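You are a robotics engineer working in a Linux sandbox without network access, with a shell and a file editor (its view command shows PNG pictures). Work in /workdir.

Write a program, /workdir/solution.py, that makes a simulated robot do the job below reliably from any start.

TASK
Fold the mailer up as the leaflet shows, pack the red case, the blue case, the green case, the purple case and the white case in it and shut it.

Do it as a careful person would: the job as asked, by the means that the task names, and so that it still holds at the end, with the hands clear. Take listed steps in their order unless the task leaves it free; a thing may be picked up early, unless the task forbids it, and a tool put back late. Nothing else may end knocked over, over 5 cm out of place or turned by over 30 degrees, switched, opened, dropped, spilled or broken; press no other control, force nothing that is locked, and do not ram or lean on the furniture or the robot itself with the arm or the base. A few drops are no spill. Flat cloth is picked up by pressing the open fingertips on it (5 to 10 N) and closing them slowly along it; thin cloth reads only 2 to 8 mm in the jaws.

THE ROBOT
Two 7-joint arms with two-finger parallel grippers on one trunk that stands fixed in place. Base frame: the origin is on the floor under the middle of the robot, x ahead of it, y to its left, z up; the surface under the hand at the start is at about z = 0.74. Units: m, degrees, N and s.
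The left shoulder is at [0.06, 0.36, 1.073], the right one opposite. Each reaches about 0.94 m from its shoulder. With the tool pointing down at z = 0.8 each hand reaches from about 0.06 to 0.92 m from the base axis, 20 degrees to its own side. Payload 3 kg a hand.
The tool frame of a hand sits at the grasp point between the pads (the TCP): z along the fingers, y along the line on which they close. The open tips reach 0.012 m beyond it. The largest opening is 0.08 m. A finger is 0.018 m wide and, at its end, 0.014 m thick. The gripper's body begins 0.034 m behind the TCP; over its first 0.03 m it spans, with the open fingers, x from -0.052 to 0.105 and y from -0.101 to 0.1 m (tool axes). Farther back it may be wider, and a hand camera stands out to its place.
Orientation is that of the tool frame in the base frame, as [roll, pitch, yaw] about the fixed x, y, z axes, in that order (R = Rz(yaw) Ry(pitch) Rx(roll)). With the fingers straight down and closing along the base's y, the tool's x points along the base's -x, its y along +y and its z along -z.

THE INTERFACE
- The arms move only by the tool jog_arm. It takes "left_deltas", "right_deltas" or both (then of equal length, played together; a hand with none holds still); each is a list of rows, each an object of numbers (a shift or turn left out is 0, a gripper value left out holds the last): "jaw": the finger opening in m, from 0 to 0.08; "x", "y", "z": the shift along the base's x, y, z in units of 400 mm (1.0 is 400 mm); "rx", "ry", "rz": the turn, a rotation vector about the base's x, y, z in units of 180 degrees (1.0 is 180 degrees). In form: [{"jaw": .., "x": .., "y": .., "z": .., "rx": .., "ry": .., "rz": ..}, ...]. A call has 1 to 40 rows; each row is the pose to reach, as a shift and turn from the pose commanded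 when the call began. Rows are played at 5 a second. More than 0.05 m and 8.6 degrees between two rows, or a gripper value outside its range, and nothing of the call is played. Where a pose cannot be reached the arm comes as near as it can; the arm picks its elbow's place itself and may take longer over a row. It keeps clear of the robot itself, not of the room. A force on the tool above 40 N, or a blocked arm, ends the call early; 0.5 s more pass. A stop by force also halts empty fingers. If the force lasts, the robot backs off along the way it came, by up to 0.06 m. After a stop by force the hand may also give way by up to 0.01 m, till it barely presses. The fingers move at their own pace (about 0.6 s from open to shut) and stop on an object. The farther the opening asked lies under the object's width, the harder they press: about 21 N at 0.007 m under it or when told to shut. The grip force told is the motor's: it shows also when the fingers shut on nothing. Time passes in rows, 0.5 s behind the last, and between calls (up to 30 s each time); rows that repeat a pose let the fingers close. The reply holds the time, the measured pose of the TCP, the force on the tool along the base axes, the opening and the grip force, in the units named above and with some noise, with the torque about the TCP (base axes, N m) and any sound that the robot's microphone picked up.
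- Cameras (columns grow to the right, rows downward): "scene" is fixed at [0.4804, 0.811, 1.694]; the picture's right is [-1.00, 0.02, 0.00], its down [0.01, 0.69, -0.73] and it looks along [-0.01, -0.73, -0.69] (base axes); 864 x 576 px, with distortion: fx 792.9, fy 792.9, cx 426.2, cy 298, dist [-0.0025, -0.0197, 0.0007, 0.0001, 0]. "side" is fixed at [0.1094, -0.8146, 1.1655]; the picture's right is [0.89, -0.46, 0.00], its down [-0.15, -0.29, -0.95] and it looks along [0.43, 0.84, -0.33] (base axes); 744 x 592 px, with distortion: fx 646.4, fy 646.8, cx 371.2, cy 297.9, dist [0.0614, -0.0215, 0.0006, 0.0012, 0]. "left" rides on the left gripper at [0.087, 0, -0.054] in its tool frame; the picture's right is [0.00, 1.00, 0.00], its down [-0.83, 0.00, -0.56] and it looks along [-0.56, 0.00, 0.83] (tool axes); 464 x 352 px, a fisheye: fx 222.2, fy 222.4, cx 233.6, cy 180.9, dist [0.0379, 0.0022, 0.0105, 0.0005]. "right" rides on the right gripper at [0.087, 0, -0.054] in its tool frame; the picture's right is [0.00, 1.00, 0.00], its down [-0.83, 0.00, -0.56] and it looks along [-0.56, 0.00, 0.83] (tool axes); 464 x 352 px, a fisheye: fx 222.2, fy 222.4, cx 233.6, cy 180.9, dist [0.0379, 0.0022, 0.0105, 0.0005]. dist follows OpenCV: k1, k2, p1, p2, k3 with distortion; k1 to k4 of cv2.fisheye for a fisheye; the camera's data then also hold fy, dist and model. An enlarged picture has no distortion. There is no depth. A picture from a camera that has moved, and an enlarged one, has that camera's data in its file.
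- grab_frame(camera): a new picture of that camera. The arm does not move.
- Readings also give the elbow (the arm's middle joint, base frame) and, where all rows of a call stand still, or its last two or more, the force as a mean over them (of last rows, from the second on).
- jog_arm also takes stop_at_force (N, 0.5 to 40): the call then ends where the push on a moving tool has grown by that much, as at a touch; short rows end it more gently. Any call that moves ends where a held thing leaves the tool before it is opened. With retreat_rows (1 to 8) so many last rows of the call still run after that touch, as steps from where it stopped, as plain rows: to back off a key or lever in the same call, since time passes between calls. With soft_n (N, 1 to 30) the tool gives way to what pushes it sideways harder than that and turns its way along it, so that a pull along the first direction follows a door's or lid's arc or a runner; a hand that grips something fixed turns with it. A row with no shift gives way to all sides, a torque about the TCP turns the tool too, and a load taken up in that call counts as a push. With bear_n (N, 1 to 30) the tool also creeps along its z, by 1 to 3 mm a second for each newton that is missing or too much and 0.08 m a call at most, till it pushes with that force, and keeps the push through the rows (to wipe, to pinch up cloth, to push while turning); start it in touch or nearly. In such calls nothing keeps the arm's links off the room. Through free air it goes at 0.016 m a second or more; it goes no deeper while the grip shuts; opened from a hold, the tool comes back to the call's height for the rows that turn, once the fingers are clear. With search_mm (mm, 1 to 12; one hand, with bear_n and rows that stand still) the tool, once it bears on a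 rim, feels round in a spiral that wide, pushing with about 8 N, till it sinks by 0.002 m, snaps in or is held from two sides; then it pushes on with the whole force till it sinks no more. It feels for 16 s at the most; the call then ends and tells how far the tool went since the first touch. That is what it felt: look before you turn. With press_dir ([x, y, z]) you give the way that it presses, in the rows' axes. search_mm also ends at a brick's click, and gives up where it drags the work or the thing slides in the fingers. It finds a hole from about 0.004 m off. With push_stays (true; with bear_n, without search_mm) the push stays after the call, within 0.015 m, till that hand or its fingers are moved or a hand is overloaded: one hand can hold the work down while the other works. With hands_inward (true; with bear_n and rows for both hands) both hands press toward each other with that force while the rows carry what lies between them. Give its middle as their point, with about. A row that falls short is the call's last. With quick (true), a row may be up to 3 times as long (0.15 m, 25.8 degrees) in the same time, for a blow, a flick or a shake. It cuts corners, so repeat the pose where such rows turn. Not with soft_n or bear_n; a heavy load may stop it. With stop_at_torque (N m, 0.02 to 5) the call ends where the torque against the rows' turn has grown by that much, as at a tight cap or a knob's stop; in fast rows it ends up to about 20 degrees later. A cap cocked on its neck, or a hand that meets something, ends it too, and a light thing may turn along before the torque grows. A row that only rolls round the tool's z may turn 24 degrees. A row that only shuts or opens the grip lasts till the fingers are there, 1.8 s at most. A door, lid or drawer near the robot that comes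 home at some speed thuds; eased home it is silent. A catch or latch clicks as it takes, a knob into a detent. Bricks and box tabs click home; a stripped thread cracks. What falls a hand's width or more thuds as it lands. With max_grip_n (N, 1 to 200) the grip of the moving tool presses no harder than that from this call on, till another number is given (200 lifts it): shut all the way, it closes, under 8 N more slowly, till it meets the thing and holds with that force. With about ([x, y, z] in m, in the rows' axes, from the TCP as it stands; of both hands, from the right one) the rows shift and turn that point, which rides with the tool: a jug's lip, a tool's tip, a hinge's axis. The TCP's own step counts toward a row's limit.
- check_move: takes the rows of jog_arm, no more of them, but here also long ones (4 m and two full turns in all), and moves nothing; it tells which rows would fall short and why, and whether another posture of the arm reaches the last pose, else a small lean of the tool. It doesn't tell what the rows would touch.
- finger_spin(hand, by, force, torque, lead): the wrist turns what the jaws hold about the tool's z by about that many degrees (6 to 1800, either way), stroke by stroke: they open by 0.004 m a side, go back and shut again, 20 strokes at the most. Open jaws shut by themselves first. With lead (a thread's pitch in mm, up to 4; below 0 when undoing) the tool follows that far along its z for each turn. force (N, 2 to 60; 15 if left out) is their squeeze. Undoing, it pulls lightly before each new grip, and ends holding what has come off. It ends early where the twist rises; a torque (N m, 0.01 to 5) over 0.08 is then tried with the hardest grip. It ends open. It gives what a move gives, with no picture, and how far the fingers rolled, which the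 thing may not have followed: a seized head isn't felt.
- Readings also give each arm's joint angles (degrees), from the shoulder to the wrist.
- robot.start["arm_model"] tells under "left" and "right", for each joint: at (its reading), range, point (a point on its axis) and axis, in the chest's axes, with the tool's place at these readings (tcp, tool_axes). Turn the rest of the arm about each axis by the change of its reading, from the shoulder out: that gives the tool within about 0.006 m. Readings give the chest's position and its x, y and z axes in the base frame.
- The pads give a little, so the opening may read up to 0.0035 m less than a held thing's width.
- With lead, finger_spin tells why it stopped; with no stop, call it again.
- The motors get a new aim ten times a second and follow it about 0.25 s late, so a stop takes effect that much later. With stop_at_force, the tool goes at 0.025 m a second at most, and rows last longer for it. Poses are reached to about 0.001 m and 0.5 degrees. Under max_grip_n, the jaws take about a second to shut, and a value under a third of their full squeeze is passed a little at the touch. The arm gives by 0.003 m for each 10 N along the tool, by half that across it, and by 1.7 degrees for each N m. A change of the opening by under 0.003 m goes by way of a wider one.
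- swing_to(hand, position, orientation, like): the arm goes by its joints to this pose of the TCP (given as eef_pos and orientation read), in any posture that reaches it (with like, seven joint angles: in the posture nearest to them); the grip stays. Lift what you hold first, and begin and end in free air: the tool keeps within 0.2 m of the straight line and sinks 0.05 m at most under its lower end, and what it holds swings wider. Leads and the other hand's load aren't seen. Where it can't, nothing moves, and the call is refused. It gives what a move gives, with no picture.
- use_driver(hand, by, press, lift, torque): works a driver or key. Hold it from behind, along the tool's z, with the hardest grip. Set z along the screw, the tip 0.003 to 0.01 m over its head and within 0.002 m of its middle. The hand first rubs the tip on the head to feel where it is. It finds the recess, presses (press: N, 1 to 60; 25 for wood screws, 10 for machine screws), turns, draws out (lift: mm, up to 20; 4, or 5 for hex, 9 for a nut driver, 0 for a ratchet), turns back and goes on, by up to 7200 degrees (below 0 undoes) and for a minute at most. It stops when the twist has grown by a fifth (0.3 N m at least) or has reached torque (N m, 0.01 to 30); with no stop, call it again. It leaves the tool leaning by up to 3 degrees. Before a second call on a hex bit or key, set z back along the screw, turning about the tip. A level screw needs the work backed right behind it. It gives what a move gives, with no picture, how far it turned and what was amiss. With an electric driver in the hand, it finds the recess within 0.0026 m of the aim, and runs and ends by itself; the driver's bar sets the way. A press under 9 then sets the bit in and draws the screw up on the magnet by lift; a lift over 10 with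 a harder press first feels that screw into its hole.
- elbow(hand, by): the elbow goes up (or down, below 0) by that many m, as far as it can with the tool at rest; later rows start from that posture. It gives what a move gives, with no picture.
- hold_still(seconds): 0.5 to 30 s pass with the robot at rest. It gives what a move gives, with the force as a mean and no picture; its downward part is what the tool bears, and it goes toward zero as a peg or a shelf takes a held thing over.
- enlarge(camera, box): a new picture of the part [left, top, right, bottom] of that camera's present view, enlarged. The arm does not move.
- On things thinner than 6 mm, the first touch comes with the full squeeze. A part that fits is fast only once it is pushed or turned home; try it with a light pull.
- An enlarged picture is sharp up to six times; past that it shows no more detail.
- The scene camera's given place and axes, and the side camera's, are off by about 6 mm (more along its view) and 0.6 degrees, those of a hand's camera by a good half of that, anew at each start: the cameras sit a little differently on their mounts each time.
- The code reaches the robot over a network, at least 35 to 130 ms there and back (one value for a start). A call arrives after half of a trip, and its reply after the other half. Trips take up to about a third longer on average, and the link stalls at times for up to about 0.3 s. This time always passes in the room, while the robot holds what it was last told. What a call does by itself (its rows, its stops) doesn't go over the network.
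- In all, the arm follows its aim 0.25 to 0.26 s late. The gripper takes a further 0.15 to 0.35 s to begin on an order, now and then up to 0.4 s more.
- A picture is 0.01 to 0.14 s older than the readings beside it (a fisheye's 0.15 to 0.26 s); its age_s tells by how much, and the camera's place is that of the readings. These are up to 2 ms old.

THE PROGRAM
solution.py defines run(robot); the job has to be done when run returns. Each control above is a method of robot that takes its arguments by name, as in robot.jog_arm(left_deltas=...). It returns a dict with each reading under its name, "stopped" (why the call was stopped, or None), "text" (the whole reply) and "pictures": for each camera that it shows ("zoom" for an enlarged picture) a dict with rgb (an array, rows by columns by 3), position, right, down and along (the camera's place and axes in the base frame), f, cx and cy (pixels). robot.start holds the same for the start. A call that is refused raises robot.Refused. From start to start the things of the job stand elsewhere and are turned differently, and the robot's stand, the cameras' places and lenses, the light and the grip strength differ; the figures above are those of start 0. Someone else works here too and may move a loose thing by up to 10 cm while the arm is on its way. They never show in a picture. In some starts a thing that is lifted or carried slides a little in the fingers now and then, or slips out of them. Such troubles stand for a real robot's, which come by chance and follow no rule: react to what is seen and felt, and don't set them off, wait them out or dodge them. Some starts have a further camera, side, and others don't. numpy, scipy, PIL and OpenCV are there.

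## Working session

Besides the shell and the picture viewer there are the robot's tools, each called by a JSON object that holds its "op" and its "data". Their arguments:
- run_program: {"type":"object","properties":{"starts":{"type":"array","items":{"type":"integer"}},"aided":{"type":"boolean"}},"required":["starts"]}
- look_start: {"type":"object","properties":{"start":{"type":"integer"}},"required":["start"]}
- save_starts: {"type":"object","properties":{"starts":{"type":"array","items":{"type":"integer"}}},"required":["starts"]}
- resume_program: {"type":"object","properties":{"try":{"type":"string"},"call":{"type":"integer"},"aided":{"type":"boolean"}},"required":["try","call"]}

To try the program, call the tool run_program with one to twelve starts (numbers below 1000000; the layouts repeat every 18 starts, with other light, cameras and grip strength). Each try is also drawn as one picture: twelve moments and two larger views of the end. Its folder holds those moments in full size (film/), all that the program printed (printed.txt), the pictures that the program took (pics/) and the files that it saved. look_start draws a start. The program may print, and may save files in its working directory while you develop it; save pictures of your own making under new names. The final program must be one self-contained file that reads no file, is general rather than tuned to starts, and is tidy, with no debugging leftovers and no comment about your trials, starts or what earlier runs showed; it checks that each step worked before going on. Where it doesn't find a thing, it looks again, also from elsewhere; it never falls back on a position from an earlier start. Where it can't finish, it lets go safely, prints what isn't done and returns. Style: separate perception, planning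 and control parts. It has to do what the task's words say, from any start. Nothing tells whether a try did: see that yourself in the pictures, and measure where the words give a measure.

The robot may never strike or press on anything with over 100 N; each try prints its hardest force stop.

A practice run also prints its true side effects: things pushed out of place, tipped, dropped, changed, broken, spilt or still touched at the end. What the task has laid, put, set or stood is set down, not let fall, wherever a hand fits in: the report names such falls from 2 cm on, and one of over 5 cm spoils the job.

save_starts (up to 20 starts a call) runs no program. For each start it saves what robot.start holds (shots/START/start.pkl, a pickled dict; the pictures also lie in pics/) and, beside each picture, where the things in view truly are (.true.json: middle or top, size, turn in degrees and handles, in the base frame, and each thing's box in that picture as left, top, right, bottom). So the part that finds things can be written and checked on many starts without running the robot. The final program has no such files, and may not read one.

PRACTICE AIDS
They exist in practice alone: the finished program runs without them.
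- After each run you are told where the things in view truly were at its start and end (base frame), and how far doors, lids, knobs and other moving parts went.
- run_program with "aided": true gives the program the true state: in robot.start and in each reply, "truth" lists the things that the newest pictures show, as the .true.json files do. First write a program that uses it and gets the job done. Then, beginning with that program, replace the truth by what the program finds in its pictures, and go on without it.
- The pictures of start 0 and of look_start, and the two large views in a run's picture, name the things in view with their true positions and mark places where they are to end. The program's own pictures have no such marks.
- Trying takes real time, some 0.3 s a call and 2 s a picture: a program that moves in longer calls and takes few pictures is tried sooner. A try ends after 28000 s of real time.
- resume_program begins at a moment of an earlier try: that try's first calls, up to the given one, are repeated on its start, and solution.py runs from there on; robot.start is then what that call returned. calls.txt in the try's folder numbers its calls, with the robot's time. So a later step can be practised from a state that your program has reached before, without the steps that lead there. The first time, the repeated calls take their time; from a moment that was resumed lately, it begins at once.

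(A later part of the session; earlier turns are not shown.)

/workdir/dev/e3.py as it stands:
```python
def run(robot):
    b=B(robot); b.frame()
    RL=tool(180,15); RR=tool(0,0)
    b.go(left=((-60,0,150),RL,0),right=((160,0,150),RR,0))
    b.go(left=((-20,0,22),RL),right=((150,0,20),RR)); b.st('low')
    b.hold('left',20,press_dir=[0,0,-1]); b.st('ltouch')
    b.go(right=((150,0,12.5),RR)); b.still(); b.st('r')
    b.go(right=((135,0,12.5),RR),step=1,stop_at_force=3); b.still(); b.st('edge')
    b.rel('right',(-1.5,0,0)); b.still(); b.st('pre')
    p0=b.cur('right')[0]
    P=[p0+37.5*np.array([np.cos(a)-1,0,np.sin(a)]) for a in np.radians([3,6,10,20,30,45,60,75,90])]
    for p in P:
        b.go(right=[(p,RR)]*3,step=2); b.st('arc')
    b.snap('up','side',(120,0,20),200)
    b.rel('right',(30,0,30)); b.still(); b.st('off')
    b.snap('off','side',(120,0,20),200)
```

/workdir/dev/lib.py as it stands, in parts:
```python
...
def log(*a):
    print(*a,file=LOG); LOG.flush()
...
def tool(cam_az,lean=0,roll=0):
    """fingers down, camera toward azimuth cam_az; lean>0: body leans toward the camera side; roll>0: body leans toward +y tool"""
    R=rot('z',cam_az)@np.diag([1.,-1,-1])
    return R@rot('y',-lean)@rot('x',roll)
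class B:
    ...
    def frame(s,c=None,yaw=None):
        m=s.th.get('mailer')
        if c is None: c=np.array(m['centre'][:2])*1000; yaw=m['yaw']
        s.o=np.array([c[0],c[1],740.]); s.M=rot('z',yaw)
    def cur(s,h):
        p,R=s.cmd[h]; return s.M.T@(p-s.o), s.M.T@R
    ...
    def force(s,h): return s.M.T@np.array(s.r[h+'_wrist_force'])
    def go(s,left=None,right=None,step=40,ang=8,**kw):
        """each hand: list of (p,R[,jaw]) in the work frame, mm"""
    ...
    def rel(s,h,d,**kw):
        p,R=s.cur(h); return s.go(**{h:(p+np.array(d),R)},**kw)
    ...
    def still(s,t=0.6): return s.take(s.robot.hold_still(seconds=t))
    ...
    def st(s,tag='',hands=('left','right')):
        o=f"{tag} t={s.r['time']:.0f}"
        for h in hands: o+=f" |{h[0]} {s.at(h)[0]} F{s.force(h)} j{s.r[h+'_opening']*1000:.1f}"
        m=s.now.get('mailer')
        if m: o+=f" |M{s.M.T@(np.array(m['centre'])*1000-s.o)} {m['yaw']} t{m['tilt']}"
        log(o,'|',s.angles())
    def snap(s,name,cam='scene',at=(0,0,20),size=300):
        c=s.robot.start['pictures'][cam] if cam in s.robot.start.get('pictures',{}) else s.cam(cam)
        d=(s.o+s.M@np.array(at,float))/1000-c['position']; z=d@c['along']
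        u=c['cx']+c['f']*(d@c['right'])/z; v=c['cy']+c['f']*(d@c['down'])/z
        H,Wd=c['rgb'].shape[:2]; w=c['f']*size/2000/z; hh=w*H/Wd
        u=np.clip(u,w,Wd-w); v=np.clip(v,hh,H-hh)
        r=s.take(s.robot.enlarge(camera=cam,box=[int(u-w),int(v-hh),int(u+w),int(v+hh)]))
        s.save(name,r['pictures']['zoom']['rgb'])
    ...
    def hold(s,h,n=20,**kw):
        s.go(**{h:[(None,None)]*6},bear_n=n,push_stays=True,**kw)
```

```bash
cd /workdir; ./show
```

```text
/workdir/runs/005_start4
low t=5 |l [-19.4   0.1  21.3] F[0.6 0.5 0.9] j0.0 |r [151.1   0.   20.4] F[ 0.2 -0.4  0.7] j0.1 |M[0. 0. 1.] -76.0 t0 | 
   ! ['stopped in row 3 (left hand): the force on the tool passed its limit at 40 N (the readings are from after the stop); the commanded pose is now the measured one']
ltouch t=6 |l [-18.9   0.3  17.3] F[-0.   0.8  2.3] j14.2 |r [151.1  -0.   20.4] F[ 1.1 -0.6  0.4] j0.1 |M[0.2 1.  1. ] -76.0 t0 | 
r t=8 |l [-19.1   0.3  17.3] F[-0.7 -0.1  0.5] j0.1 |r [150.7  -0.3  13. ] F[-0.1 -0.2  0.1] j0.1 |M[0.2 1.  1. ] -76.0 t0 | 
edge t=12 |l [-19.4   0.6  17.3] F[ 0.5 -0.   0.3] j0.1 |r [140.5   1.3  12.4] F[ 0.2 -0.1  0. ] j0.1 |M[-1.9  0.5  1. ] -76.0 t0 | 
pre t=14 |l [-19.3   0.6  17.3] F[-0.4 -0.5 -0.2] j0.1 |r [139.2   1.   12.3] F[-0.2  0.5 -0.2] j0.1 |M[-2.9  0.7  1. ] -76.0 t0 | 
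arc t=15 |l [-19.3   0.6  17.3] F[-0.4  0.2  0.1] j0.1 |r [139.4  -0.1  14.5] F[-0.3  0.3 -1.3] j0.1 |M[-2.9  0.7  1. ] -76.0 t0 | 
arc t=16 |l [-19.3   0.6  17.3] F[-0.5  0.8 -0.2] j0.1 |r [139.4  -0.1  16.4] F[-0.5 -1.  -0.7] j0.1 |M[-2.9  0.7  1. ] -76.0 t0 | 
arc t=18 |l [-19.2   0.6  17.3] F[-0.2  0.   0.4] j0.1 |r [138.9  -0.1  19. ] F[-0.1 -0.2 -0.3] j0.1 |M[-2.9  0.7  2. ] -76.0 t0 | 
arc t=20 |l [-19.3   0.6  17.3] F[0.1 1.2 0.1] j0.1 |r [136.8   0.1  25.4] F[-0.2 -0.1 -0.5] j0.1 |M[-2.9  0.7  1. ] -76.0 t0 | 
arc t=21 |l [-19.3   0.6  17.3] F[-0.   0.4  0.7] j0.1 |r [134.4  -0.1  30.7] F[-0.5  0.3  0. ] j0.1 |M[-2.9  0.7  1. ] -76.0 t0 | 
arc t=23 |l [-19.3   0.6  17.3] F[0.1 0.3 0.4] j0.1 |r [128.2  -0.4  39.5] F[-0.4 -0.5  0.5] j0.1 |M[-2.7  1.7  1. ] -76.0 t0 | 
arc t=25 |l [-19.3   0.6  17.3] F[ 0.4 -0.1 -0.1] j0.1 |r [120.1  -0.2  45.5] F[0.7 0.1 0.3] j0.1 |M[-2.7  1.7  1. ] -76.0 t0 | 
arc t=27 |l [-19.3   0.6  17.3] F[-0.7  0.4  1.2] j0.1 |r [110.5   0.3  48.9] F[-0.  -0.5  0.8] j0.1 |M[-2.7  1.7  1. ] -76.0 t0 | 
arc t=29 |l [-19.3   0.6  17.3] F[-0.2  0.  -0.4] j0.1 |r [101.4  -0.2  50.1] F[ 0.1 -0.1 -0.2] j0.1 |M[-2.7  1.7  1. ] -76.0 t0 | 
off t=32 |l [-19.2   0.6  17.3] F[-0.4  0.6 -1.2] j0.1 |r [130.6  -0.6  79.6] F[-0.   0.4  1.2] j0.1 |M[-2.7  1.7  1. ] -76.0 t0 | 
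```

```bash
cd /workdir; sed -i "s/    b.hold('left',20,press_dir=\[0,0,-1\]); b.st('ltouch')/    b.go(left=((-20,0,10),RL),step=1.5,stop_at_force=2); b.hold('left',20,press_dir=[0,0,-1]); b.st('ltouch')/; s/12.5),RR/13),RR/g" dev/e3.py; ./mk dev/e3.py
```

```text
(no output)
```

{"op": "run_program", "data": {"starts": [4], "aided": true}}

```text
start 4: the program ran to its end; ended at 34 s after 23 calls; force stops 0; side effects: parcel is still touched; picture: runs/006_start4/film.png
truly, at the start (base frame, m): mailer middle [0.547, 0.011, 0.741], turned -76.0 degrees; red case middle [0.559, 0.287, 0.753], turned -109.0 degrees; mailer inside top [0.549, 0.012, 0.743], turned -76.0 degrees; blue case middle [0.748, 0.236, 0.753], turned 63.0 degrees; green case middle [0.633, 0.238, 0.753], turned -141.0 degrees; purple case middle [0.435, -0.18, 0.753], turned -25.0 degrees; white case middle [0.752, -0.123, 0.753], turned 8.0 degrees; mailer right back ear middle [0.647, -0.083, 0.741], turned to 0.0 degrees (shut 90.0, open 0.0); mailer right side middle [0.575, -0.101, 0.741], turned to 0.0 degrees (shut 90.0, open 0.0); mailer right lid wing middle [0.716, -0.056, 0.741], turned to 0.0 degrees (shut 90.0, open 0.0); wooden cloth tray middle [0.564, -0.32, 0.76], turned -90.0 degrees; mailer right front ear middle [0.501, -0.118, 0.741], turned to 0.0 degrees (shut 90.0, open 0.0); mailer back wall middle [0.621, 0.029, 0.741], turned to -0.0 degrees (shut 90.0, open 0.0); mailer lid middle [0.689, 0.045, 0.741], turned to -0.0 degrees (shut 90.0, open 0.0); casting flask middle [0.734, 0.48, 0.816], turned 90.0 degrees; mailer lid flap middle [0.752, 0.061, 0.741], turned to 0.0 degrees (shut 90.0, open 0.0)
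truly, at the end (base frame, m): mailer middle [0.549, 0.011, 0.741], turned -76.0 degrees; red case middle [0.559, 0.287, 0.753], turned -109.0 degrees; mailer inside top [0.55, 0.011, 0.743], turned -76.0 degrees; blue case middle [0.748, 0.236, 0.753], turned 63.0 degrees; green case middle [0.633, 0.238, 0.753], turned -141.0 degrees; purple case middle [0.435, -0.18, 0.753], turned -25.0 degrees; white case middle [0.752, -0.123, 0.753], turned 8.0 degrees; mailer front wall middle [0.475, -0.007, 0.741], turned to 0.0 degrees (shut 90.0, open 0.0); mailer back wall middle [0.622, 0.028, 0.741], turned to 0.1 degrees (shut 90.0, open 0.0); mailer right side middle [0.576, -0.101, 0.742], turned to 0.3 degrees (shut 90.0, open 0.0); mailer left side middle [0.521, 0.122, 0.741], turned to 0.1 degrees (shut 90.0, open 0.0); mailer wall top middle [0.454, -0.012, 0.742], turned to -0.0 degrees (shut 90.0, open 0.0); mailer right front ear middle [0.502, -0.119, 0.742], turned to -0.0 degrees (shut 90.0, open 0.0); mailer right back ear middle [0.648, -0.083, 0.742], turned to 0.0 degrees (shut 90.0, open 0.0); mailer inner wall middle [0.433, -0.017, 0.742], turned to -0.0 degrees (shut 90.0, open 0.0); mailer left back ear middle [0.594, 0.14, 0.741], turned to 0.1 degrees (shut 90.0, open 0.0)
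truly, parts that move: mailer right back ear turns from 90 (shut) to 0 (open) degrees: 0 at the start, 0 to 0 on the way, 0 at the end; mailer right side turns from 90 (shut) to 0 (open) degrees: 0 at the start, 0 to 0.3 on the way, 0.3 at the end; mailer right lid wing turns from 90 (shut) to 0 (open) degrees: 0 at the start, 0 to 0 on the way, 0 at the end; mailer right front ear turns from 90 (shut) to 0 (open) degrees: 0 at the start, 0 to 0 on the way, -0 at the end; mailer back wall turns from 90 (shut) to 0 (open) degrees: -0 at the start, -0 to 0.1 on the way, 0.1 at the end; mailer lid turns from 90 (shut) to 0 (open) degrees: -0 at the start, -0 to -0 on the way, -0 at the end; mailer lid flap turns from 90 (shut) to 0 (open) degrees: 0 at the start, 0 to 0 on the way, 0 at the end; mailer left side turns from 90 (shut) to 0 (open) degrees: 0 at the start, 0 to 0.1 on the way, 0.1 at the end
```

```bash
cd /workdir; ./show
```

```text
/workdir/runs/006_start4
low t=5 |l [-18.5  -0.   21.4] F[ 0.6 -0.2  0.9] j0.0 |r [151.1   0.6  21. ] F[-0.4 -0.5  1.1] j0.1 |M[0. 0. 1.] -76.0 t0 | 
ltouch t=8 |l [-20.1   0.3  16.9] F[-4.7 -5.  20.3] j0.0 |r [150.9  -0.4  21.3] F[ 0.1 -1.4 -1.1] j0.1 |M[0.2 1.  1. ] -76.0 t0 | 
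r t=10 |l [-20.    0.4  16.9] F[-4.3 -5.2 20. ] j0.0 |r [150.6  -1.1  14. ] F[1.  0.6 0.7] j0.1 |M[0.2 1.  1. ] -76.0 t0 | 
edge t=14 |l [-20.2   0.6  16.8] F[-3.3 -5.1 19.6] j0.0 |r [142.6  -0.1  14.2] F[ 1.1 -0.2 -0.4] j0.1 |M[0.2 1.  1. ] -76.0 t0 | 
pre t=16 |l [-20.1   0.7  16.8] F[-4.5 -4.7 20. ] j0.0 |r [142.7  -0.5  13.6] F[2.7 0.5 0.5] j0.1 |M[0.2 1.  1. ] -76.0 t0 | 
arc t=17 |l [-20.1   0.7  16.8] F[-3.4 -5.  19.7] j0.0 |r [141.5  -0.7  16.2] F[0.4 0.2 0. ] j0.1 |M[0.2 1.  1. ] -76.0 t0 | 
arc t=18 |l [-20.    0.8  16.8] F[-3.3 -4.9 19.6] j0.0 |r [141.7  -1.1  18.2] F[ 0.7 -0.4  0.9] j0.1 |M[0.2 1.  1. ] -76.0 t0 | 
arc t=20 |l [-20.    0.8  16.8] F[-4.  -4.4 19.6] j0.0 |r [140.9  -0.2  21. ] F[ 0.6 -0.4 -0.6] j0.1 |M[0.2 1.  1. ] -76.0 t0 | 
arc t=22 |l [-20.    0.9  16.8] F[-3.8 -4.5 19.4] j0.0 |r [139.2  -0.2  26.8] F[-0.3  0.3  0.1] j0.1 |M[0.2 1.  1. ] -76.0 t0 | 
arc t=23 |l [-20.    0.9  16.8] F[-3.9 -4.5 20. ] j0.0 |r [137.   -0.6  33.2] F[-0.5 -0.4  0. ] j0.1 |M[0.2 1.  1. ] -76.0 t0 | 
arc t=25 |l [-19.9   0.9  16.8] F[-2.9 -4.5 19.7] j0.0 |r [130.3  -0.1  40.8] F[ 0.1  0.5 -0.4] j0.1 |M[0.2 1.  1. ] -76.0 t0 | 
arc t=27 |l [-19.9   0.9  16.8] F[-3.3 -3.3 18.7] j0.0 |r [122.6  -0.4  46.8] F[-0.1  0.4  0.8] j0.1 |M[0.2 1.  1. ] -76.0 t0 | 
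arc t=29 |l [-19.8   1.   16.8] F[-2.8 -4.6 19.2] j0.0 |r [114.1  -0.3  50.5] F[0.  0.2 0.2] j0.1 |M[0.5 1.9 1. ] -76.0 t0 | 
arc t=31 |l [-19.8   1.   16.8] F[-3.  -4.5 19.1] j0.0 |r [104.4   0.3  52. ] F[ 0.   0.1 -0.6] j0.1 |M[0.5 1.9 1. ] -76.0 t0 | 
off t=34 |l [-19.8   1.   16.7] F[-3.5 -4.5 19. ] j0.0 |r [134.   -0.5  82. ] F[-0.2  0.3  0.3] j0.1 |M[0.5 1.9 1. ] -76.0 t0 | 
```

```bash
cd /workdir; cat > dev/e4.py <<'E'
def run(robot):
    b=B(robot); b.frame()
    RL=tool(180,15); RR=tool(0,0)
    b.go(left=((-60,0,150),RL,0),right=((160,0,150),RR,0))
    b.go(left=((-20,0,22),RL),right=((148,0,20),RR)); b.st('low')
    b.go(left=((-20,0,10),RL),step=1.5,stop_at_force=2); b.hold('left',20,press_dir=[0,0,-1]); b.st('ltouch')
    inw=[float(v) for v in b.M@np.array([-1.,0,0])]
    for n in (4,8,12):
        b.go(right=((149,0,20),RR))
        b.go(right=((149,0,8),RR),step=1.5,stop_at_force=2); b.st('down',['right'])
        b.go(right=[(None,None)]*8,bear_n=n,press_dir=inw); b.st('edge',['right'])
        p=b.cur('right')[0]
        b.go(right=[(p,RR)]*4+[(p+(0,0,z),RR) for z in range(1,9)],bear_n=n,press_dir=inw); b.st('rise',['right'])
        b.snap('rise','side',(120,0,20),160)
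        if b.now.get('mailer right side',{}).get('now',0)>5: break
        b.rel('right',(0,0,15))
    for k in range(6):
        b.go(right=[(b.cur('right')[0]+(-8,0,3),RR)]*5,step=2); b.st('push',['right'])
    b.snap('up','side',(120,0,20),200)
    b.rel('right',(40,0,0)); b.still(); b.st('off')
    b.snap('off','side',(120,0,20),200)
E
./mk dev/e4.py
```

```text
(no output)
```

{"op": "run_program", "data": {"starts": [4], "aided": true}}

```text
start 4: the program ran to its end; ended at 50 s after 32 calls; force stops 2, the hardest at 40 N; side effects: none; picture: runs/007_start4/film.png
truly, at the start (base frame, m): mailer middle [0.547, 0.011, 0.741], turned -76.0 degrees; red case middle [0.559, 0.287, 0.753], turned -109.0 degrees; mailer inside top [0.549, 0.012, 0.743], turned -76.0 degrees; blue case middle [0.748, 0.236, 0.753], turned 63.0 degrees; green case middle [0.633, 0.238, 0.753], turned -141.0 degrees; purple case middle [0.435, -0.18, 0.753], turned -25.0 degrees; white case middle [0.752, -0.123, 0.753], turned 8.0 degrees; mailer right back ear middle [0.647, -0.083, 0.741], turned to 0.0 degrees (shut 90.0, open 0.0); mailer right side middle [0.575, -0.101, 0.741], turned to 0.0 degrees (shut 90.0, open 0.0); mailer right lid wing middle [0.716, -0.056, 0.741], turned to 0.0 degrees (shut 90.0, open 0.0); wooden cloth tray middle [0.564, -0.32, 0.76], turned -90.0 degrees; mailer right front ear middle [0.501, -0.118, 0.741], turned to 0.0 degrees (shut 90.0, open 0.0); mailer back wall middle [0.621, 0.029, 0.741], turned to -0.0 degrees (shut 90.0, open 0.0); mailer lid middle [0.689, 0.045, 0.741], turned to -0.0 degrees (shut 90.0, open 0.0); casting flask middle [0.734, 0.48, 0.816], turned 90.0 degrees; mailer lid flap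 middle [0.752, 0.061, 0.741], turned to 0.0 degrees (shut 90.0, open 0.0)
truly, at the end (base frame, m): mailer middle [0.536, 0.075, 0.741], turned -79.0 degrees; red case middle [0.559, 0.287, 0.753], turned -109.0 degrees; mailer inside top [0.538, 0.076, 0.743], turned -79.0 degrees; blue case middle [0.748, 0.236, 0.753], turned 63.0 degrees; green case middle [0.633, 0.238, 0.753], turned -141.0 degrees; purple case middle [0.435, -0.18, 0.753], turned -25.0 degrees; white case middle [0.752, -0.123, 0.753], turned 8.0 degrees; mailer right side middle [0.559, -0.038, 0.742], turned to 0.7 degrees (shut 90.0, open 0.0); mailer back wall middle [0.61, 0.09, 0.742], turned to 0.0 degrees (shut 90.0, open 0.0); mailer front wall middle [0.462, 0.06, 0.742], turned to 0.0 degrees (shut 90.0, open 0.0); mailer right back ear middle [0.632, -0.022, 0.742], turned to 0.1 degrees (shut 90.0, open 0.0); mailer right front ear middle [0.484, -0.052, 0.742], turned to 0.0 degrees (shut 90.0, open 0.0); mailer wall top middle [0.441, 0.056, 0.742], turned to -0.0 degrees (shut 90.0, open 0.0); mailer inner wall middle [0.42, 0.052, 0.742], turned to -0.0 degrees (shut 90.0, open 0.0); mailer lid middle [0.678, 0.104, 0.742], turned to -0.0 degrees (shut 90.0, open 0.0); mailer left side middle [0.513, 0.188, 0.742], turned to 0.1 degrees (shut 90.0, open 0.0)
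truly, parts that move: mailer right back ear turns from 90 (shut) to 0 (open) degrees: 0 at the start, 0 to 0.1 on the way, 0.1 at the end; mailer right side turns from 90 (shut) to 0 (open) degrees: 0 at the start, 0 to 1.3 on the way, 0.7 at the end; mailer right lid wing turns from 90 (shut) to 0 (open) degrees: 0 at the start, 0 to 0 on the way, 0 at the end; mailer right front ear turns from 90 (shut) to 0 (open) degrees: 0 at the start, 0 to 0 on the way, 0 at the end; mailer back wall turns from 90 (shut) to 0 (open) degrees: -0 at the start, -0 to 0.1 on the way, 0 at the end; mailer lid turns from 90 (shut) to 0 (open) degrees: -0 at the start, -0 to -0 on the way, -0 at the end; mailer lid flap turns from 90 (shut) to 0 (open) degrees: 0 at the start, 0 to 0 on the way, 0 at the end; mailer left side turns from 90 (shut) to 0 (open) degrees: 0 at the start, 0 to 0.1 on the way, 0.1 at the end
```

```bash
cd /workdir; ./show
```

```text
/workdir/runs/007_start4
low t=5 |l [-19.1   0.3  21. ] F[ 0.3 -0.1  0.8] j0.0 |r [148.7   0.   20.7] F[-0.3 -0.8  0.8] j0.1 |M[0. 0. 1.] -76.0 t0 | 
ltouch t=8 |l [-19.5   0.3  16.9] F[-3.1 -2.  18.6] j0.0 |r [148.6  -0.5  20.9] F[-0.  -0.2 -0.9] j0.1 |M[0.2 1.  1. ] -76.0 t0 | 
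down t=11 |r [149.   -1.2  12.6] F[-0.4 -0.4  0. ] j0.1 |M[0.2 1.  1. ] -76.0 t0 | 
edge t=13 |r [142.3  -0.1  12.7] F[3.8 0.2 1.4] j0.1 |M[0.2 1.  1. ] -76.0 t0 | 
rise t=16 |r [139.7  -0.6  20. ] F[ 0.5 -0.2  0. ] j0.1 |M[0.2 1.  1. ] -76.0 t0 | 
down t=20 |r [149.5  -0.3  12.6] F[ 0.2  0.4 -0.6] j0.1 |M[0.2 1.  1. ] -76.0 t0 | 
   ! ['stopped in row 3 (right hand): the force on the tool passed its limit at 40 N (the readings are from after the stop); the commanded pose is now the measured one']
edge t=21 |r [144.8  -0.4  12.5] F[0.1 1.  0. ] j14.0 |M[0.2 1.  1. ] -76.0 t0 | 
rise t=24 |r [119.1   0.4  20.3] F[0.2 0.1 0.2] j0.2 |M[-13.1   1.2   1. ] -77.0 t0 | rs=1
down t=28 |r [149.6  -0.4  12.3] F[-0.4 -0.3 -0.6] j0.2 |M[-13.1   1.2   1. ] -77.0 t0 | rs=1
edge t=30 |r [111.2  -0.4  12.4] F[-0.7  1.  -0.4] j0.2 |M[-31.3   2.6   1. ] -77.0 t0 | 
   ! ['stopped in row 10 (left hand): the arm was blocked (arm near the other arm); the commanded pose is now the measured one']
rise t=33 |r [75.7 -0.7 17. ] F[-0.   0.2  0. ] j0.2 |M[-65.7   5.1   1. ] -79.0 t0 | 
push t=36 |r [68.4 -0.7 34.3] F[ 3.7  0.3 -0.4] j0.2 |M[-64.8   4.8   1. ] -79.0 t0 | 
push t=39 |r [63.9  0.4 37.3] F[10.4  0.2 -1.5] j0.2 |M[-64.8   4.8   1. ] -79.0 t0 | 
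push t=41 |r [60.3  0.8 38.3] F[17.5  1.2 -3.7] j0.2 |M[-64.8   4.8   1. ] -79.0 t0 | 
push t=44 |r [56.   1.2 40.5] F[26.3  1.8 -4.7] j0.2 |M[-64.8   4.8   1. ] -79.0 t0 | 
push t=46 |r [51.6  2.7 42.6] F[34.9  1.6 -6.3] j0.2 |M[-64.8   4.8   1. ] -79.0 t0 | 
   ! ['stopped in row 4 (left hand): the force on the tool passed its limit at 40 N (the readings are from after the stop) (hand on the other arm); the commanded pose is now the measured one']
push t=47 |r [50.7  3.1 43.5] F[ 0.5 -0.8  0.1] j0.2 |M[-64.8   4.8   1. ] -79.0 t0 | 
off t=50 |l [-32.    5.3  21.1] F[0.5 0.3 0.1] j0.1 |r [88.9  4.3 42.1] F[-0.1 -0.5  0.2] j0.2 |M[-64.8   4.8   1. ] -79.0 t0 | 
```

```bash
cd /workdir; cat > dev/e5.py <<'E'
def run(robot):
    b=B(robot); b.frame()
    RL=tool(180,20); RR=tool(0,0)
    b.go(left=((-60,0,150),RL,0),right=((160,0,150),RR,0))
    b.go(left=((-50,0,22),RL),right=((148,0,20),RR)); b.st('low')
    b.go(left=((-50,0,10),RL),step=1.5,stop_at_force=2); b.hold('left',10,press_dir=[0,0,-1]);b.hold('left',28,press_dir=[0,0,-1]); b.st('ltouch')
    inw=[float(v) for v in b.M@np.array([-1.,0,0])]
    for n,R,x,j in ((12,RR,148,0),(6,tool(-90,0,-3),100,80),(12,tool(-90,0,-3),100,80)):
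        log('try',n,j)
        if j and R[0,2]>0: R=tool(-90,0,3)
        b.go(right=((x,0,40),R,j))
        b.go(right=((x,0,20),R,j))
        b.go(right=((x,0,8),R),step=1.5,stop_at_force=2); b.st('down',['right'])
        b.go(right=[(None,None)]*8,bear_n=3,press_dir=inw); b.st('edge',['right'])
        b.go(right=[(None,None)]*4,bear_n=n,press_dir=inw); b.st('edge',['right'])
        for k in range(3):
            p=b.cur('right')[0]
            b.go(right=[(p+(0,0,z*.5),R) for z in range(1,5)],bear_n=n,press_dir=inw,push_stays=True); b.st('rise')
            if abs(b.force('right')[0])<2: break
        b.snap('rise','side',(120,0,20),160)
        if b.now.get('mailer right side',{}).get('now',0)>5: break
        b.rel('right',(0,0,15))
E
./mk dev/e5.py
```

```text
(no output)
```

{"op": "run_program", "data": {"starts": [4], "aided": true}}

```text
start 4: the program ran to its end; ended at 22 s after 14 calls; force stops 0; side effects: parcel is still touched; parcel right side is still touched; picture: runs/008_start4/film.png
truly, at the start (base frame, m): mailer middle [0.547, 0.011, 0.741], turned -76.0 degrees; red case middle [0.559, 0.287, 0.753], turned -109.0 degrees; mailer inside top [0.549, 0.012, 0.743], turned -76.0 degrees; blue case middle [0.748, 0.236, 0.753], turned 63.0 degrees; green case middle [0.633, 0.238, 0.753], turned -141.0 degrees; purple case middle [0.435, -0.18, 0.753], turned -25.0 degrees; white case middle [0.752, -0.123, 0.753], turned 8.0 degrees; mailer right back ear middle [0.647, -0.083, 0.741], turned to 0.0 degrees (shut 90.0, open 0.0); mailer right side middle [0.575, -0.101, 0.741], turned to 0.0 degrees (shut 90.0, open 0.0); mailer right lid wing middle [0.716, -0.056, 0.741], turned to 0.0 degrees (shut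 90.0, open 0.0); wooden cloth tray middle [0.564, -0.32, 0.76], turned -90.0 degrees; mailer right front ear middle [0.501, -0.118, 0.741], turned to 0.0 degrees (shut 90.0, open 0.0); mailer back wall middle [0.621, 0.029, 0.741], turned to -0.0 degrees (shut 90.0, open 0.0); mailer lid middle [0.689, 0.045, 0.741], turned to -0.0 degrees (shut 90.0, open 0.0); casting flask middle [0.734, 0.48, 0.816], turned 90.0 degrees; mailer lid flap middle [0.752, 0.061, 0.741], turned to 0.0 degrees (shut 90.0, open 0.0)
truly, at the end (base frame, m): mailer middle [0.548, 0.012, 0.741], turned -76.0 degrees; red case middle [0.559, 0.287, 0.753], turned -109.0 degrees; mailer inside top [0.55, 0.012, 0.743], turned -76.0 degrees; blue case middle [0.748, 0.236, 0.753], turned 63.0 degrees; green case middle [0.633, 0.238, 0.753], turned -141.0 degrees; purple case middle [0.435, -0.18, 0.753], turned -25.0 degrees; white case middle [0.752, -0.123, 0.753], turned 8.0 degrees; mailer right side middle [0.575, -0.1, 0.744], turned to 7.9 degrees (shut 90.0, open 0.0); mailer left side middle [0.521, 0.123, 0.741], turned to 0.1 degrees (shut 90.0, open 0.0); mailer right back ear middle [0.647, -0.082, 0.744], turned to 0.1 degrees (shut 90.0, open 0.0); mailer right front ear middle [0.501, -0.118, 0.744], turned to -0.0 degrees (shut 90.0, open 0.0); mailer front wall middle [0.475, -0.006, 0.742], turned to 0.0 degrees (shut 90.0, open 0.0); mailer back wall middle [0.621, 0.029, 0.741], turned to 0.1 degrees (shut 90.0, open 0.0); mailer left back ear middle [0.593, 0.141, 0.741], turned to 0.1 degrees (shut 90.0, open 0.0); mailer left front ear middle [0.447, 0.105, 0.742], turned to 0.0 degrees (shut 90.0, open 0.0); mailer wall top middle [0.453, -0.011, 0.742], turned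 to -0.0 degrees (shut 90.0, open 0.0)
truly, parts that move: mailer right back ear turns from 90 (shut) to 0 (open) degrees: 0 at the start, 0 to 0.1 on the way, 0.1 at the end; mailer right side turns from 90 (shut) to 0 (open) degrees: 0 at the start, 0 to 7.9 on the way, 7.9 at the end; mailer right lid wing turns from 90 (shut) to 0 (open) degrees: 0 at the start, 0 to 0 on the way, 0 at the end; mailer right front ear turns from 90 (shut) to 0 (open) degrees: 0 at the start, 0 to 0 on the way, -0 at the end; mailer back wall turns from 90 (shut) to 0 (open) degrees: -0 at the start, -0 to 0.1 on the way, 0.1 at the end; mailer lid turns from 90 (shut) to 0 (open) degrees: -0 at the start, -0 to -0 on the way, -0 at the end; mailer lid flap turns from 90 (shut) to 0 (open) degrees: 0 at the start, 0 to 0 on the way, 0 at the end; mailer left side turns from 90 (shut) to 0 (open) degrees: 0 at the start, 0 to 0.1 on the way, 0.1 at the end
```

```bash
cd /workdir; ./show
```

```text
/workdir/runs/008_start4
low t=5 |l [-49.3   0.7  20.4] F[-0.   0.3  0.3] j0.0 |r [148.9   0.5  20.3] F[ 0.6 -0.2  0.1] j0.1 |M[0. 0. 1.] -76.0 t0 | 
ltouch t=10 |l [-49.9   0.5  17.2] F[-5.  -5.9 29.5] j0.0 |r [148.4  -0.3  21.1] F[-0.1  0.1  0.1] j0.1 |M[0.2 1.  1. ] -76.0 t0 | 
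try 12 0
down t=14 |r [148.3  -0.7  12.4] F[-0.1 -0.4  2.5] j0.1 |M[0.2 1.  1. ] -76.0 t0 | 
edge t=16 |r [142.5  -0.3  12.3] F[ 3.8 -0.7  1.8] j0.1 |M[0.2 1.  1. ] -76.0 t0 | 
edge t=18 |r [142.3  -0.2  12.4] F[11.4 -0.7  2.3] j0.1 |M[0.2 1.  1. ] -76.0 t0 | 
rise t=19 |l [-50.    0.8  17.2] F[-4.  -5.6 26.6] j0.0 |r [142.2  -0.3  13.9] F[11.5  1.8  0.3] j0.1 |M[0.2 1.  1. ] -76.0 t0 | rs=2
rise t=20 |l [-50.1   0.8  17.2] F[-3.9 -4.4 27. ] j0.0 |r [141.6  -0.2  15.9] F[11.6  1.2 -1.4] j0.1 |M[0.2 1.  1. ] -76.0 t0 | rs=6
rise t=22 |l [-50.3   0.9  17.2] F[-4.6 -3.4 27.2] j0.0 |r [141.6  -0.3  17.4] F[11.8  1.7 -1. ] j0.1 |M[-0.7  1.2  1. ] -76.0 t0 | rs=8
```

```bash
cd /workdir; cat > dev/e6.py <<'E'
def tipfor(th,H=96.5,L=37.5,over=8,r=28):
    a=np.radians(th); u=np.array([np.cos(a),np.sin(a)]); n=np.array([np.sin(a),-np.cos(a)])
    if th<=90:
        C=np.array([H,1.4])+L*u+1.4*n; E=C-(0,min(over,1+th*0.15))
    else: E=np.array([H,1.4])+r*u+1.4*n
    return np.array([E[0]+9.2,0,E[1]+12.2])
def run(robot):
    b=B(robot); b.frame((548,11.5),-76)
    RR=tool(0,0); last=8
    for th in (20,45,90,110,130,150):
        b.go(right=[(tipfor(t),RR) for t in np.arange(last+2,th,4)]+[(tipfor(th),RR)]*5); b.st('at%d'%th,['right'])
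        if th==20: last=20; continue
        if th==150:b.snap('150','side',(120,0,20),200)
        b.go(right=[(tipfor(t),RR) for t in np.arange(th,max(th-70,15),-8)]); b.still(); b.st('  back',['right'])
        b.still(5); b.st('  5s',['right'])
        last=max(th-70,15)
    b.rel('right',(20,0,30));b.still(20); b.st('off')
    b.snap('off','side',(120,0,20),200)
E
./mk dev/e6.py
```

```text
(no output)
```

{"op": "resume_program", "data": {"try": "008_start4", "call": 14, "aided": true}}

```text
start 4: the program ran to its end; ended at 117 s after 26 calls; force stops 0; side effects: parcel is still touched; picture: runs/009_start4/film.png
truly, at the start (base frame, m): mailer middle [0.547, 0.011, 0.741], turned -76.0 degrees; red case middle [0.559, 0.287, 0.753], turned -109.0 degrees; mailer inside top [0.549, 0.012, 0.743], turned -76.0 degrees; blue case middle [0.748, 0.236, 0.753], turned 63.0 degrees; green case middle [0.633, 0.238, 0.753], turned -141.0 degrees; purple case middle [0.435, -0.18, 0.753], turned -25.0 degrees; white case middle [0.752, -0.123, 0.753], turned 8.0 degrees; mailer right back ear middle [0.647, -0.083, 0.741], turned to 0.0 degrees (shut 90.0, open 0.0); mailer right side middle [0.575, -0.101, 0.741], turned to 0.0 degrees (shut 90.0, open 0.0); mailer right lid wing middle [0.716, -0.056, 0.741], turned to 0.0 degrees (shut 90.0, open 0.0); wooden cloth tray middle [0.564, -0.32, 0.76], turned -90.0 degrees; mailer right front ear middle [0.501, -0.118, 0.741], turned to 0.0 degrees (shut 90.0, open 0.0); mailer back wall middle [0.621, 0.029, 0.741], turned to -0.0 degrees (shut 90.0, open 0.0); mailer lid middle [0.689, 0.045, 0.741], turned to -0.0 degrees (shut 90.0, open 0.0); casting flask middle [0.734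, 0.48, 0.816], turned 90.0 degrees; mailer lid flap middle [0.752, 0.061, 0.741], turned to 0.0 degrees (shut 90.0, open 0.0)
truly, at the end (base frame, m): mailer middle [0.55, 0.012, 0.741], turned -76.0 degrees; red case middle [0.559, 0.287, 0.753], turned -109.0 degrees; mailer inside top [0.551, 0.012, 0.743], turned -76.0 degrees; blue case middle [0.748, 0.236, 0.753], turned 63.0 degrees; green case middle [0.633, 0.238, 0.753], turned -141.0 degrees; purple case middle [0.435, -0.18, 0.753], turned -25.0 degrees; white case middle [0.752, -0.123, 0.753], turned 8.0 degrees; mailer right side middle [0.574, -0.085, 0.76], turned to 79.7 degrees (shut 90.0, open 0.0); mailer left side middle [0.522, 0.124, 0.742], turned to 0.2 degrees (shut 90.0, open 0.0); mailer front wall middle [0.477, -0.006, 0.742], turned to 0.0 degrees (shut 90.0, open 0.0); mailer back wall middle [0.623, 0.03, 0.741], turned to 0.2 degrees (shut 90.0, open 0.0); mailer right front ear middle [0.501, -0.106, 0.759], turned to -6.8 degrees (shut 90.0, open 0.0); mailer right back ear middle [0.647, -0.069, 0.759], turned to -6.8 degrees (shut 90.0, open 0.0); mailer left back ear middle [0.594, 0.142, 0.742], turned to 0.2 degrees (shut 90.0, open 0.0); mailer left front ear middle [0.448, 0.105, 0.742], turned to 0.0 degrees (shut 90.0, open 0.0); mailer wall top middle [0.456, -0.012, 0.742], turned to -0.0 degrees (shut 90.0, open 0.0)
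truly, parts that move: mailer right back ear turns from 90 (shut) to 0 (open) degrees: 0 at the start, -20.9 to 0.1 on the way, -6.8 at the end; mailer right side turns from 90 (shut) to 0 (open) degrees: 0 at the start, 0 to 143.7 on the way, 79.7 at the end; mailer right lid wing turns from 90 (shut) to 0 (open) degrees: 0 at the start, 0 to 0 on the way, 0 at the end; mailer right front ear turns from 90 (shut) to 0 (open) degrees: 0 at the start, -20.9 to 0 on the way, -6.8 at the end; mailer back wall turns from 90 (shut) to 0 (open) degrees: -0 at the start, -0 to 0.2 on the way, 0.2 at the end; mailer lid turns from 90 (shut) to 0 (open) degrees: -0 at the start, -0 to -0 on the way, -0 at the end; mailer lid flap turns from 90 (shut) to 0 (open) degrees: 0 at the start, 0 to 0 on the way, 0 at the end; mailer left side turns from 90 (shut) to 0 (open) degrees: 0 at the start, 0 to 0.2 on the way, 0.2 at the end
```

```bash
cd /workdir; ./show
```

```text
/workdir/runs/009_start4
at20 t=24 |r [141.1  -0.3  21.5] F[11.  -1.3 -0.5] j0.1 |M[-0.5  0.1  1. ] -76.0 t0 | rs=13
at45 t=27 |r [135.1  -0.1  34.3] F[14.6 -0.5  5.9] j0.1 |M[-0.5  0.1  1. ] -76.0 t0 | rs=34
  back t=30 |r [140.   -0.5  23.8] F[7.7 1.1 2.3] j0.1 |M[-0.5  0.1  1. ] -76.0 t0 | rs=16
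  5s t=35 |r [140.   -0.5  23.8] F[7.9 1.2 2.4] j0.1 |M[-0.5  0.1  1. ] -76.0 t0 | rs=16
at90 t=40 |r [102.1   0.7  50.4] F[ 1.9 -2.6 12.4] j0.1 |M[-1.2  1.3  1. ] -76.0 t0 | rs=93
  back t=44 |r [138.7   0.7  26.2] F[ 8.3 -0.1  4.3] j0.1 |M[-1.2  1.3  1. ] -76.0 t0 | rs=20
  5s t=50 |r [138.7   0.7  26.2] F[ 8.2 -0.1  4.5] j0.1 |M[-1.2  1.3  1. ] -76.0 t0 | rs=20
at110 t=56 |r [89.7  1.  47.7] F[-1.8 -3.5 12.5] j0.1 |M[-1.2  1.3  1. ] -76.0 t0 | rs=113
  back t=59 |r [132.8   1.1  36.8] F[12.5 -2.  10.5] j0.1 |M[-1.2  1.3  1. ] -76.0 t0 | rs=39
  5s t=65 |r [132.8   1.3  36.8] F[11.6 -1.5 10. ] j0.1 |M[-1.2  1.3  1. ] -76.0 t0 | rs=39
at130 t=71 |r [80.6  1.3 43. ] F[-4.9 -0.1 10.3] j0.1 |M[-1.2  1.3  1. ] -76.0 t0 | rs=129
  back t=74 |r [118.8   1.5  47.5] F[ 6.9 -0.5 15.5] j0.1 |M[-1.2  1.3  1. ] -76.0 t0 | rs=67
  5s t=80 |r [118.8   1.5  47.5] F[ 6.5 -1.5 14.6] j0.1 |M[-1.2  1.3  1. ] -76.0 t0 | rs=67
at150 t=86 |r [74.2  1.6 36.5] F[-1.5  1.3 13.3] j0.1 |M[-1.2  1.3  1. ] -76.0 t0 | rbe=-20 rfe=-20 rs=143
  back t=90 |r [102.9   1.   50.4] F[-0.3 -3.4 13.3] j0.1 |M[-0.   2.1  1. ] -76.0 t0 | rbe=-7 rfe=-7 rs=94
  5s t=96 |r [103.    1.2  50.4] F[-0.7 -2.4 13.1] j0.1 |M[-0.   2.1  1. ] -76.0 t0 | rbe=-7 rfe=-7 rs=94
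off t=117 |l [-49.8   1.5  17.2] F[-4.4 -1.  28.3] j0.0 |r [124.8   1.2  74.9] F[ 0.  -0.6 -0.3] j0.1 |M[-0.   2.1  1. ] -76.0 t0 | rbe=-7 rfe=-7 rs=80
```

```bash
cd /workdir; cat > dev/e7.py <<'E'
def tipfor(th,H=96.5,L=37,over=9,r=28):
    a=np.radians(th); u=np.array([np.cos(a),np.sin(a)]); n=np.array([np.sin(a),-np.cos(a)])
    if th<=90:
        C=np.array([H,1.4])+L*u+1.4*n; E=C-(0,over); E[1]=max(E[1],0.7)
    else: E=np.array([H,1.4])+r*u+1.4*n
    return np.array([E[0]+9.2,0,E[1]+12.2])
def run(robot):
    b=B(robot); b.frame((548,11.5),-76)
    RR=tool(0,0)
    def ang(): return b.now['mailer right side']['now']
    b.go(right=[((141.2,0,21),RR),((139.5,0,26),RR),((137,0,31),RR)]+[((137,0,31),RR)]*3); b.st('up',['right'])
    b.rel('right',(12,0,0),step=3); b.still(); b.st('  free',['right'])
    for th,dw in ((60,0),(90,0),(90,20),(110,0),(130,0),(130,0),(130,20),(140,0)):
        a=ang()
        b.go(right=[(tipfor(a)+(4,0,0),RR)]+[(tipfor(t),RR) for t in np.arange(a,th,6)]+[(tipfor(th),RR)]*4); b.st('at%d'%th,['right'])
        if dw: b.still(dw); b.st(' dwell',['right'])
        if th==140: b.snap('140','side',(120,0,20),200)
        b.go(right=[(tipfor(t)+(2,0,0),RR) for t in np.arange(th,max(th-70,15),-10)]+[((148,0,30),RR)]); b.st('  back',['right'])
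        b.still(5); log('     5s',ang())
    b.still(30); log('     30s',ang())
    b.still(30); log('     60s',ang())
    b.snap('off','side',(120,0,20),200)
E
./mk dev/e7.py
```

```text
(no output)
```

{"op": "resume_program", "data": {"try": "008_start4", "call": 14, "aided": true}}

```text
start 4: the program ran to its end; ended at 220 s after 34 calls; force stops 0; side effects: parcel is still touched; picture: runs/010_start4/film.png
truly, at the start (base frame, m): mailer middle [0.547, 0.011, 0.741], turned -76.0 degrees; red case middle [0.559, 0.287, 0.753], turned -109.0 degrees; mailer inside top [0.549, 0.012, 0.743], turned -76.0 degrees; blue case middle [0.748, 0.236, 0.753], turned 63.0 degrees; green case middle [0.633, 0.238, 0.753], turned -141.0 degrees; purple case middle [0.435, -0.18, 0.753], turned -25.0 degrees; white case middle [0.752, -0.123, 0.753], turned 8.0 degrees; mailer right back ear middle [0.647, -0.083, 0.741], turned to 0.0 degrees (shut 90.0, open 0.0); mailer right side middle [0.575, -0.101, 0.741], turned to 0.0 degrees (shut 90.0, open 0.0); mailer right lid wing middle [0.716, -0.056, 0.741], turned to 0.0 degrees (shut 90.0, open 0.0); wooden cloth tray middle [0.564, -0.32, 0.76], turned -90.0 degrees; mailer right front ear middle [0.501, -0.118, 0.741], turned to 0.0 degrees (shut 90.0, open 0.0); mailer back wall middle [0.621, 0.029, 0.741], turned to -0.0 degrees (shut 90.0, open 0.0); mailer lid middle [0.689, 0.045, 0.741], turned to -0.0 degrees (shut 90.0, open 0.0); casting flask middle [0.734, 0.48, 0.816], turned 90.0 degrees; mailer lid flap middle [0.752, 0.061, 0.741], turned to 0.0 degrees (shut 90.0, open 0.0)
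truly, at the end (base frame, m): mailer middle [0.55, 0.011, 0.741], turned -76.0 degrees; red case middle [0.559, 0.287, 0.753], turned -109.0 degrees; mailer inside top [0.552, 0.011, 0.743], turned -76.0 degrees; blue case middle [0.748, 0.236, 0.753], turned 63.0 degrees; green case middle [0.633, 0.238, 0.753], turned -141.0 degrees; purple case middle [0.435, -0.18, 0.753], turned -25.0 degrees; white case middle [0.752, -0.123, 0.753], turned 8.0 degrees; mailer right side middle [0.574, -0.085, 0.76], turned to 82.1 degrees (shut 90.0, open 0.0); mailer left side middle [0.522, 0.123, 0.742], turned to 0.2 degrees (shut 90.0, open 0.0); mailer right front ear middle [0.5, -0.104, 0.76], turned to -0.6 degrees (shut 90.0, open 0.0); mailer right back ear middle [0.646, -0.067, 0.76], turned to -0.7 degrees (shut 90.0, open 0.0); mailer front wall middle [0.477, -0.007, 0.742], turned to 0.0 degrees (shut 90.0, open 0.0); mailer back wall middle [0.623, 0.029, 0.741], turned to 0.1 degrees (shut 90.0, open 0.0); mailer left back ear middle [0.595, 0.14, 0.742], turned to 0.2 degrees (shut 90.0, open 0.0); mailer left front ear middle [0.449, 0.104, 0.742], turned to 0.0 degrees (shut 90.0, open 0.0); mailer wall top middle [0.456, -0.012, 0.742], turned to -0.0 degrees (shut 90.0, open 0.0)
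truly, parts that move: mailer right back ear turns from 90 (shut) to 0 (open) degrees: 0 at the start, -13.2 to 0.1 on the way, -0.7 at the end; mailer right side turns from 90 (shut) to 0 (open) degrees: 0 at the start, 0 to 140.6 on the way, 82.1 at the end; mailer right lid wing turns from 90 (shut) to 0 (open) degrees: 0 at the start, 0 to 0 on the way, 0 at the end; mailer right front ear turns from 90 (shut) to 0 (open) degrees: 0 at the start, -13.2 to 0 on the way, -0.6 at the end; mailer back wall turns from 90 (shut) to 0 (open) degrees: -0 at the start, -0 to 0.1 on the way, 0.1 at the end; mailer lid turns from 90 (shut) to 0 (open) degrees: -0 at the start, -0 to -0 on the way, -0 at the end; mailer lid flap turns from 90 (shut) to 0 (open) degrees: 0 at the start, 0 to 0 on the way, 0 at the end; mailer left side turns from 90 (shut) to 0 (open) degrees: 0.1 at the start, 0.1 to 0.2 on the way, 0.2 at the end
```

```bash
cd /workdir; ./show
```

```text
/workdir/runs/010_start4
up t=24 |r [136.2  -0.1  32.7] F[ 9.6 -0.8  2.4] j0.1 |M[-0.5  0.1  1. ] -76.0 t0 | rs=31
  free t=26 |r [143.8   0.3  31.4] F[ 0.1 -1.4 -1.1] j0.1 |M[-0.5  0.1  1. ] -76.0 t0 | rs=11
at60 t=30 |r [122.8   0.8  38.1] F[6.  1.2 3.4] j0.1 |M[-0.5  0.1  1. ] -76.0 t0 | rs=63
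  back t=32 |r [142.9   0.3  30.3] F[-0.   0.2  0.4] j0.1 |M[-0.5  0.1  1. ] -76.0 t0 | rs=27
     5s 26.9
at90 t=41 |r [103.4  -0.2  42.6] F[ 3.1 -0.  -0.3] j0.1 |M[-0.2  1.1  1. ] -76.0 t0 | rs=96
  back t=43 |r [142.6  -0.2  30.7] F[ 0.4 -0.3  0.1] j0.1 |M[-0.2  1.1  1. ] -76.0 t0 | rs=48
     5s 48.3
at90 t=52 |r [103.1   0.6  42.5] F[3.  0.1 0.7] j0.1 |M[-0.2  1.1  1. ] -76.0 t0 | rs=97
 dwell t=72 |r [102.9   0.6  42.7] F[2.  0.5 0.7] j0.1 |M[-0.2  1.1  1. ] -76.0 t0 | rs=97
  back t=75 |r [143.5  -1.   30.6] F[0.3 0.8 0.6] j0.1 |M[-0.2  1.1  1. ] -76.0 t0 | rs=57
     5s 56.8
at110 t=84 |r [92.8 -0.5 42.7] F[ 3.2 -0.2  0.8] j0.1 |M[-0.2  1.1  1. ] -76.0 t0 | rs=116
  back t=86 |r [142.6  -0.3  31.9] F[-0.4 -0.5  0.8] j0.1 |M[-0.2  1.1  1. ] -76.0 t0 | rs=63
     5s 62.7
at130 t=95 |r [83.6 -0.1 37.7] F[4.6 0.3 2. ] j0.1 |M[-0.2  1.1  1. ] -76.0 t0 | rbe=-2 rfe=-2 rs=135
  back t=98 |r [143.4   0.5  31.4] F[ 1.8 -0.   0.4] j0.1 |M[-0.2  1.1  1. ] -76.0 t0 | rbe=-1 rfe=-1 rs=72
     5s 72.1
at130 t=107 |r [84.4  0.5 37.6] F[2.  1.7 0. ] j0.1 |M[-0.2  1.1  1. ] -76.0 t0 | rbe=-1 rfe=-1 rs=134
  back t=109 |r [143.5  -1.5  31. ] F[-0.1  0.1 -0.2] j0.1 |M[-0.   2.1  1. ] -76.0 t0 | rbe=-1 rfe=-1 rs=75
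     5s 75.1
at130 t=118 |r [83.9 -0.8 37.3] F[3.5 0.5 2.4] j0.1 |M[-0.   2.1  1. ] -76.0 t0 | rbe=-2 rfe=-2 rs=135
 dwell t=139 |r [83.8 -0.8 37.3] F[3.3 0.8 2.1] j0.1 |M[-0.   2.1  1. ] -76.0 t0 | rbe=-2 rfe=-2 rs=135
  back t=141 |r [143.    0.2  32.1] F[0.8 0.7 0.6] j0.1 |M[-0.   2.1  1. ] -76.0 t0 | rbe=-1 rfe=-1 rs=81
     5s 80.6
at140 t=151 |r [82.1 -1.1 35. ] F[ 6.  -3.7  4.7] j0.1 |M[1.  1.8 1. ] -76.0 t0 | rbe=-12 rfe=-13 rs=140
  back t=153 |r [142.5  -0.7  31.2] F[ 0.  -0.4  0.1] j0.1 |M[1.  1.8 1. ] -76.0 t0 | rs=82
     5s 82.2
     30s 82.2
     60s 82.1
```

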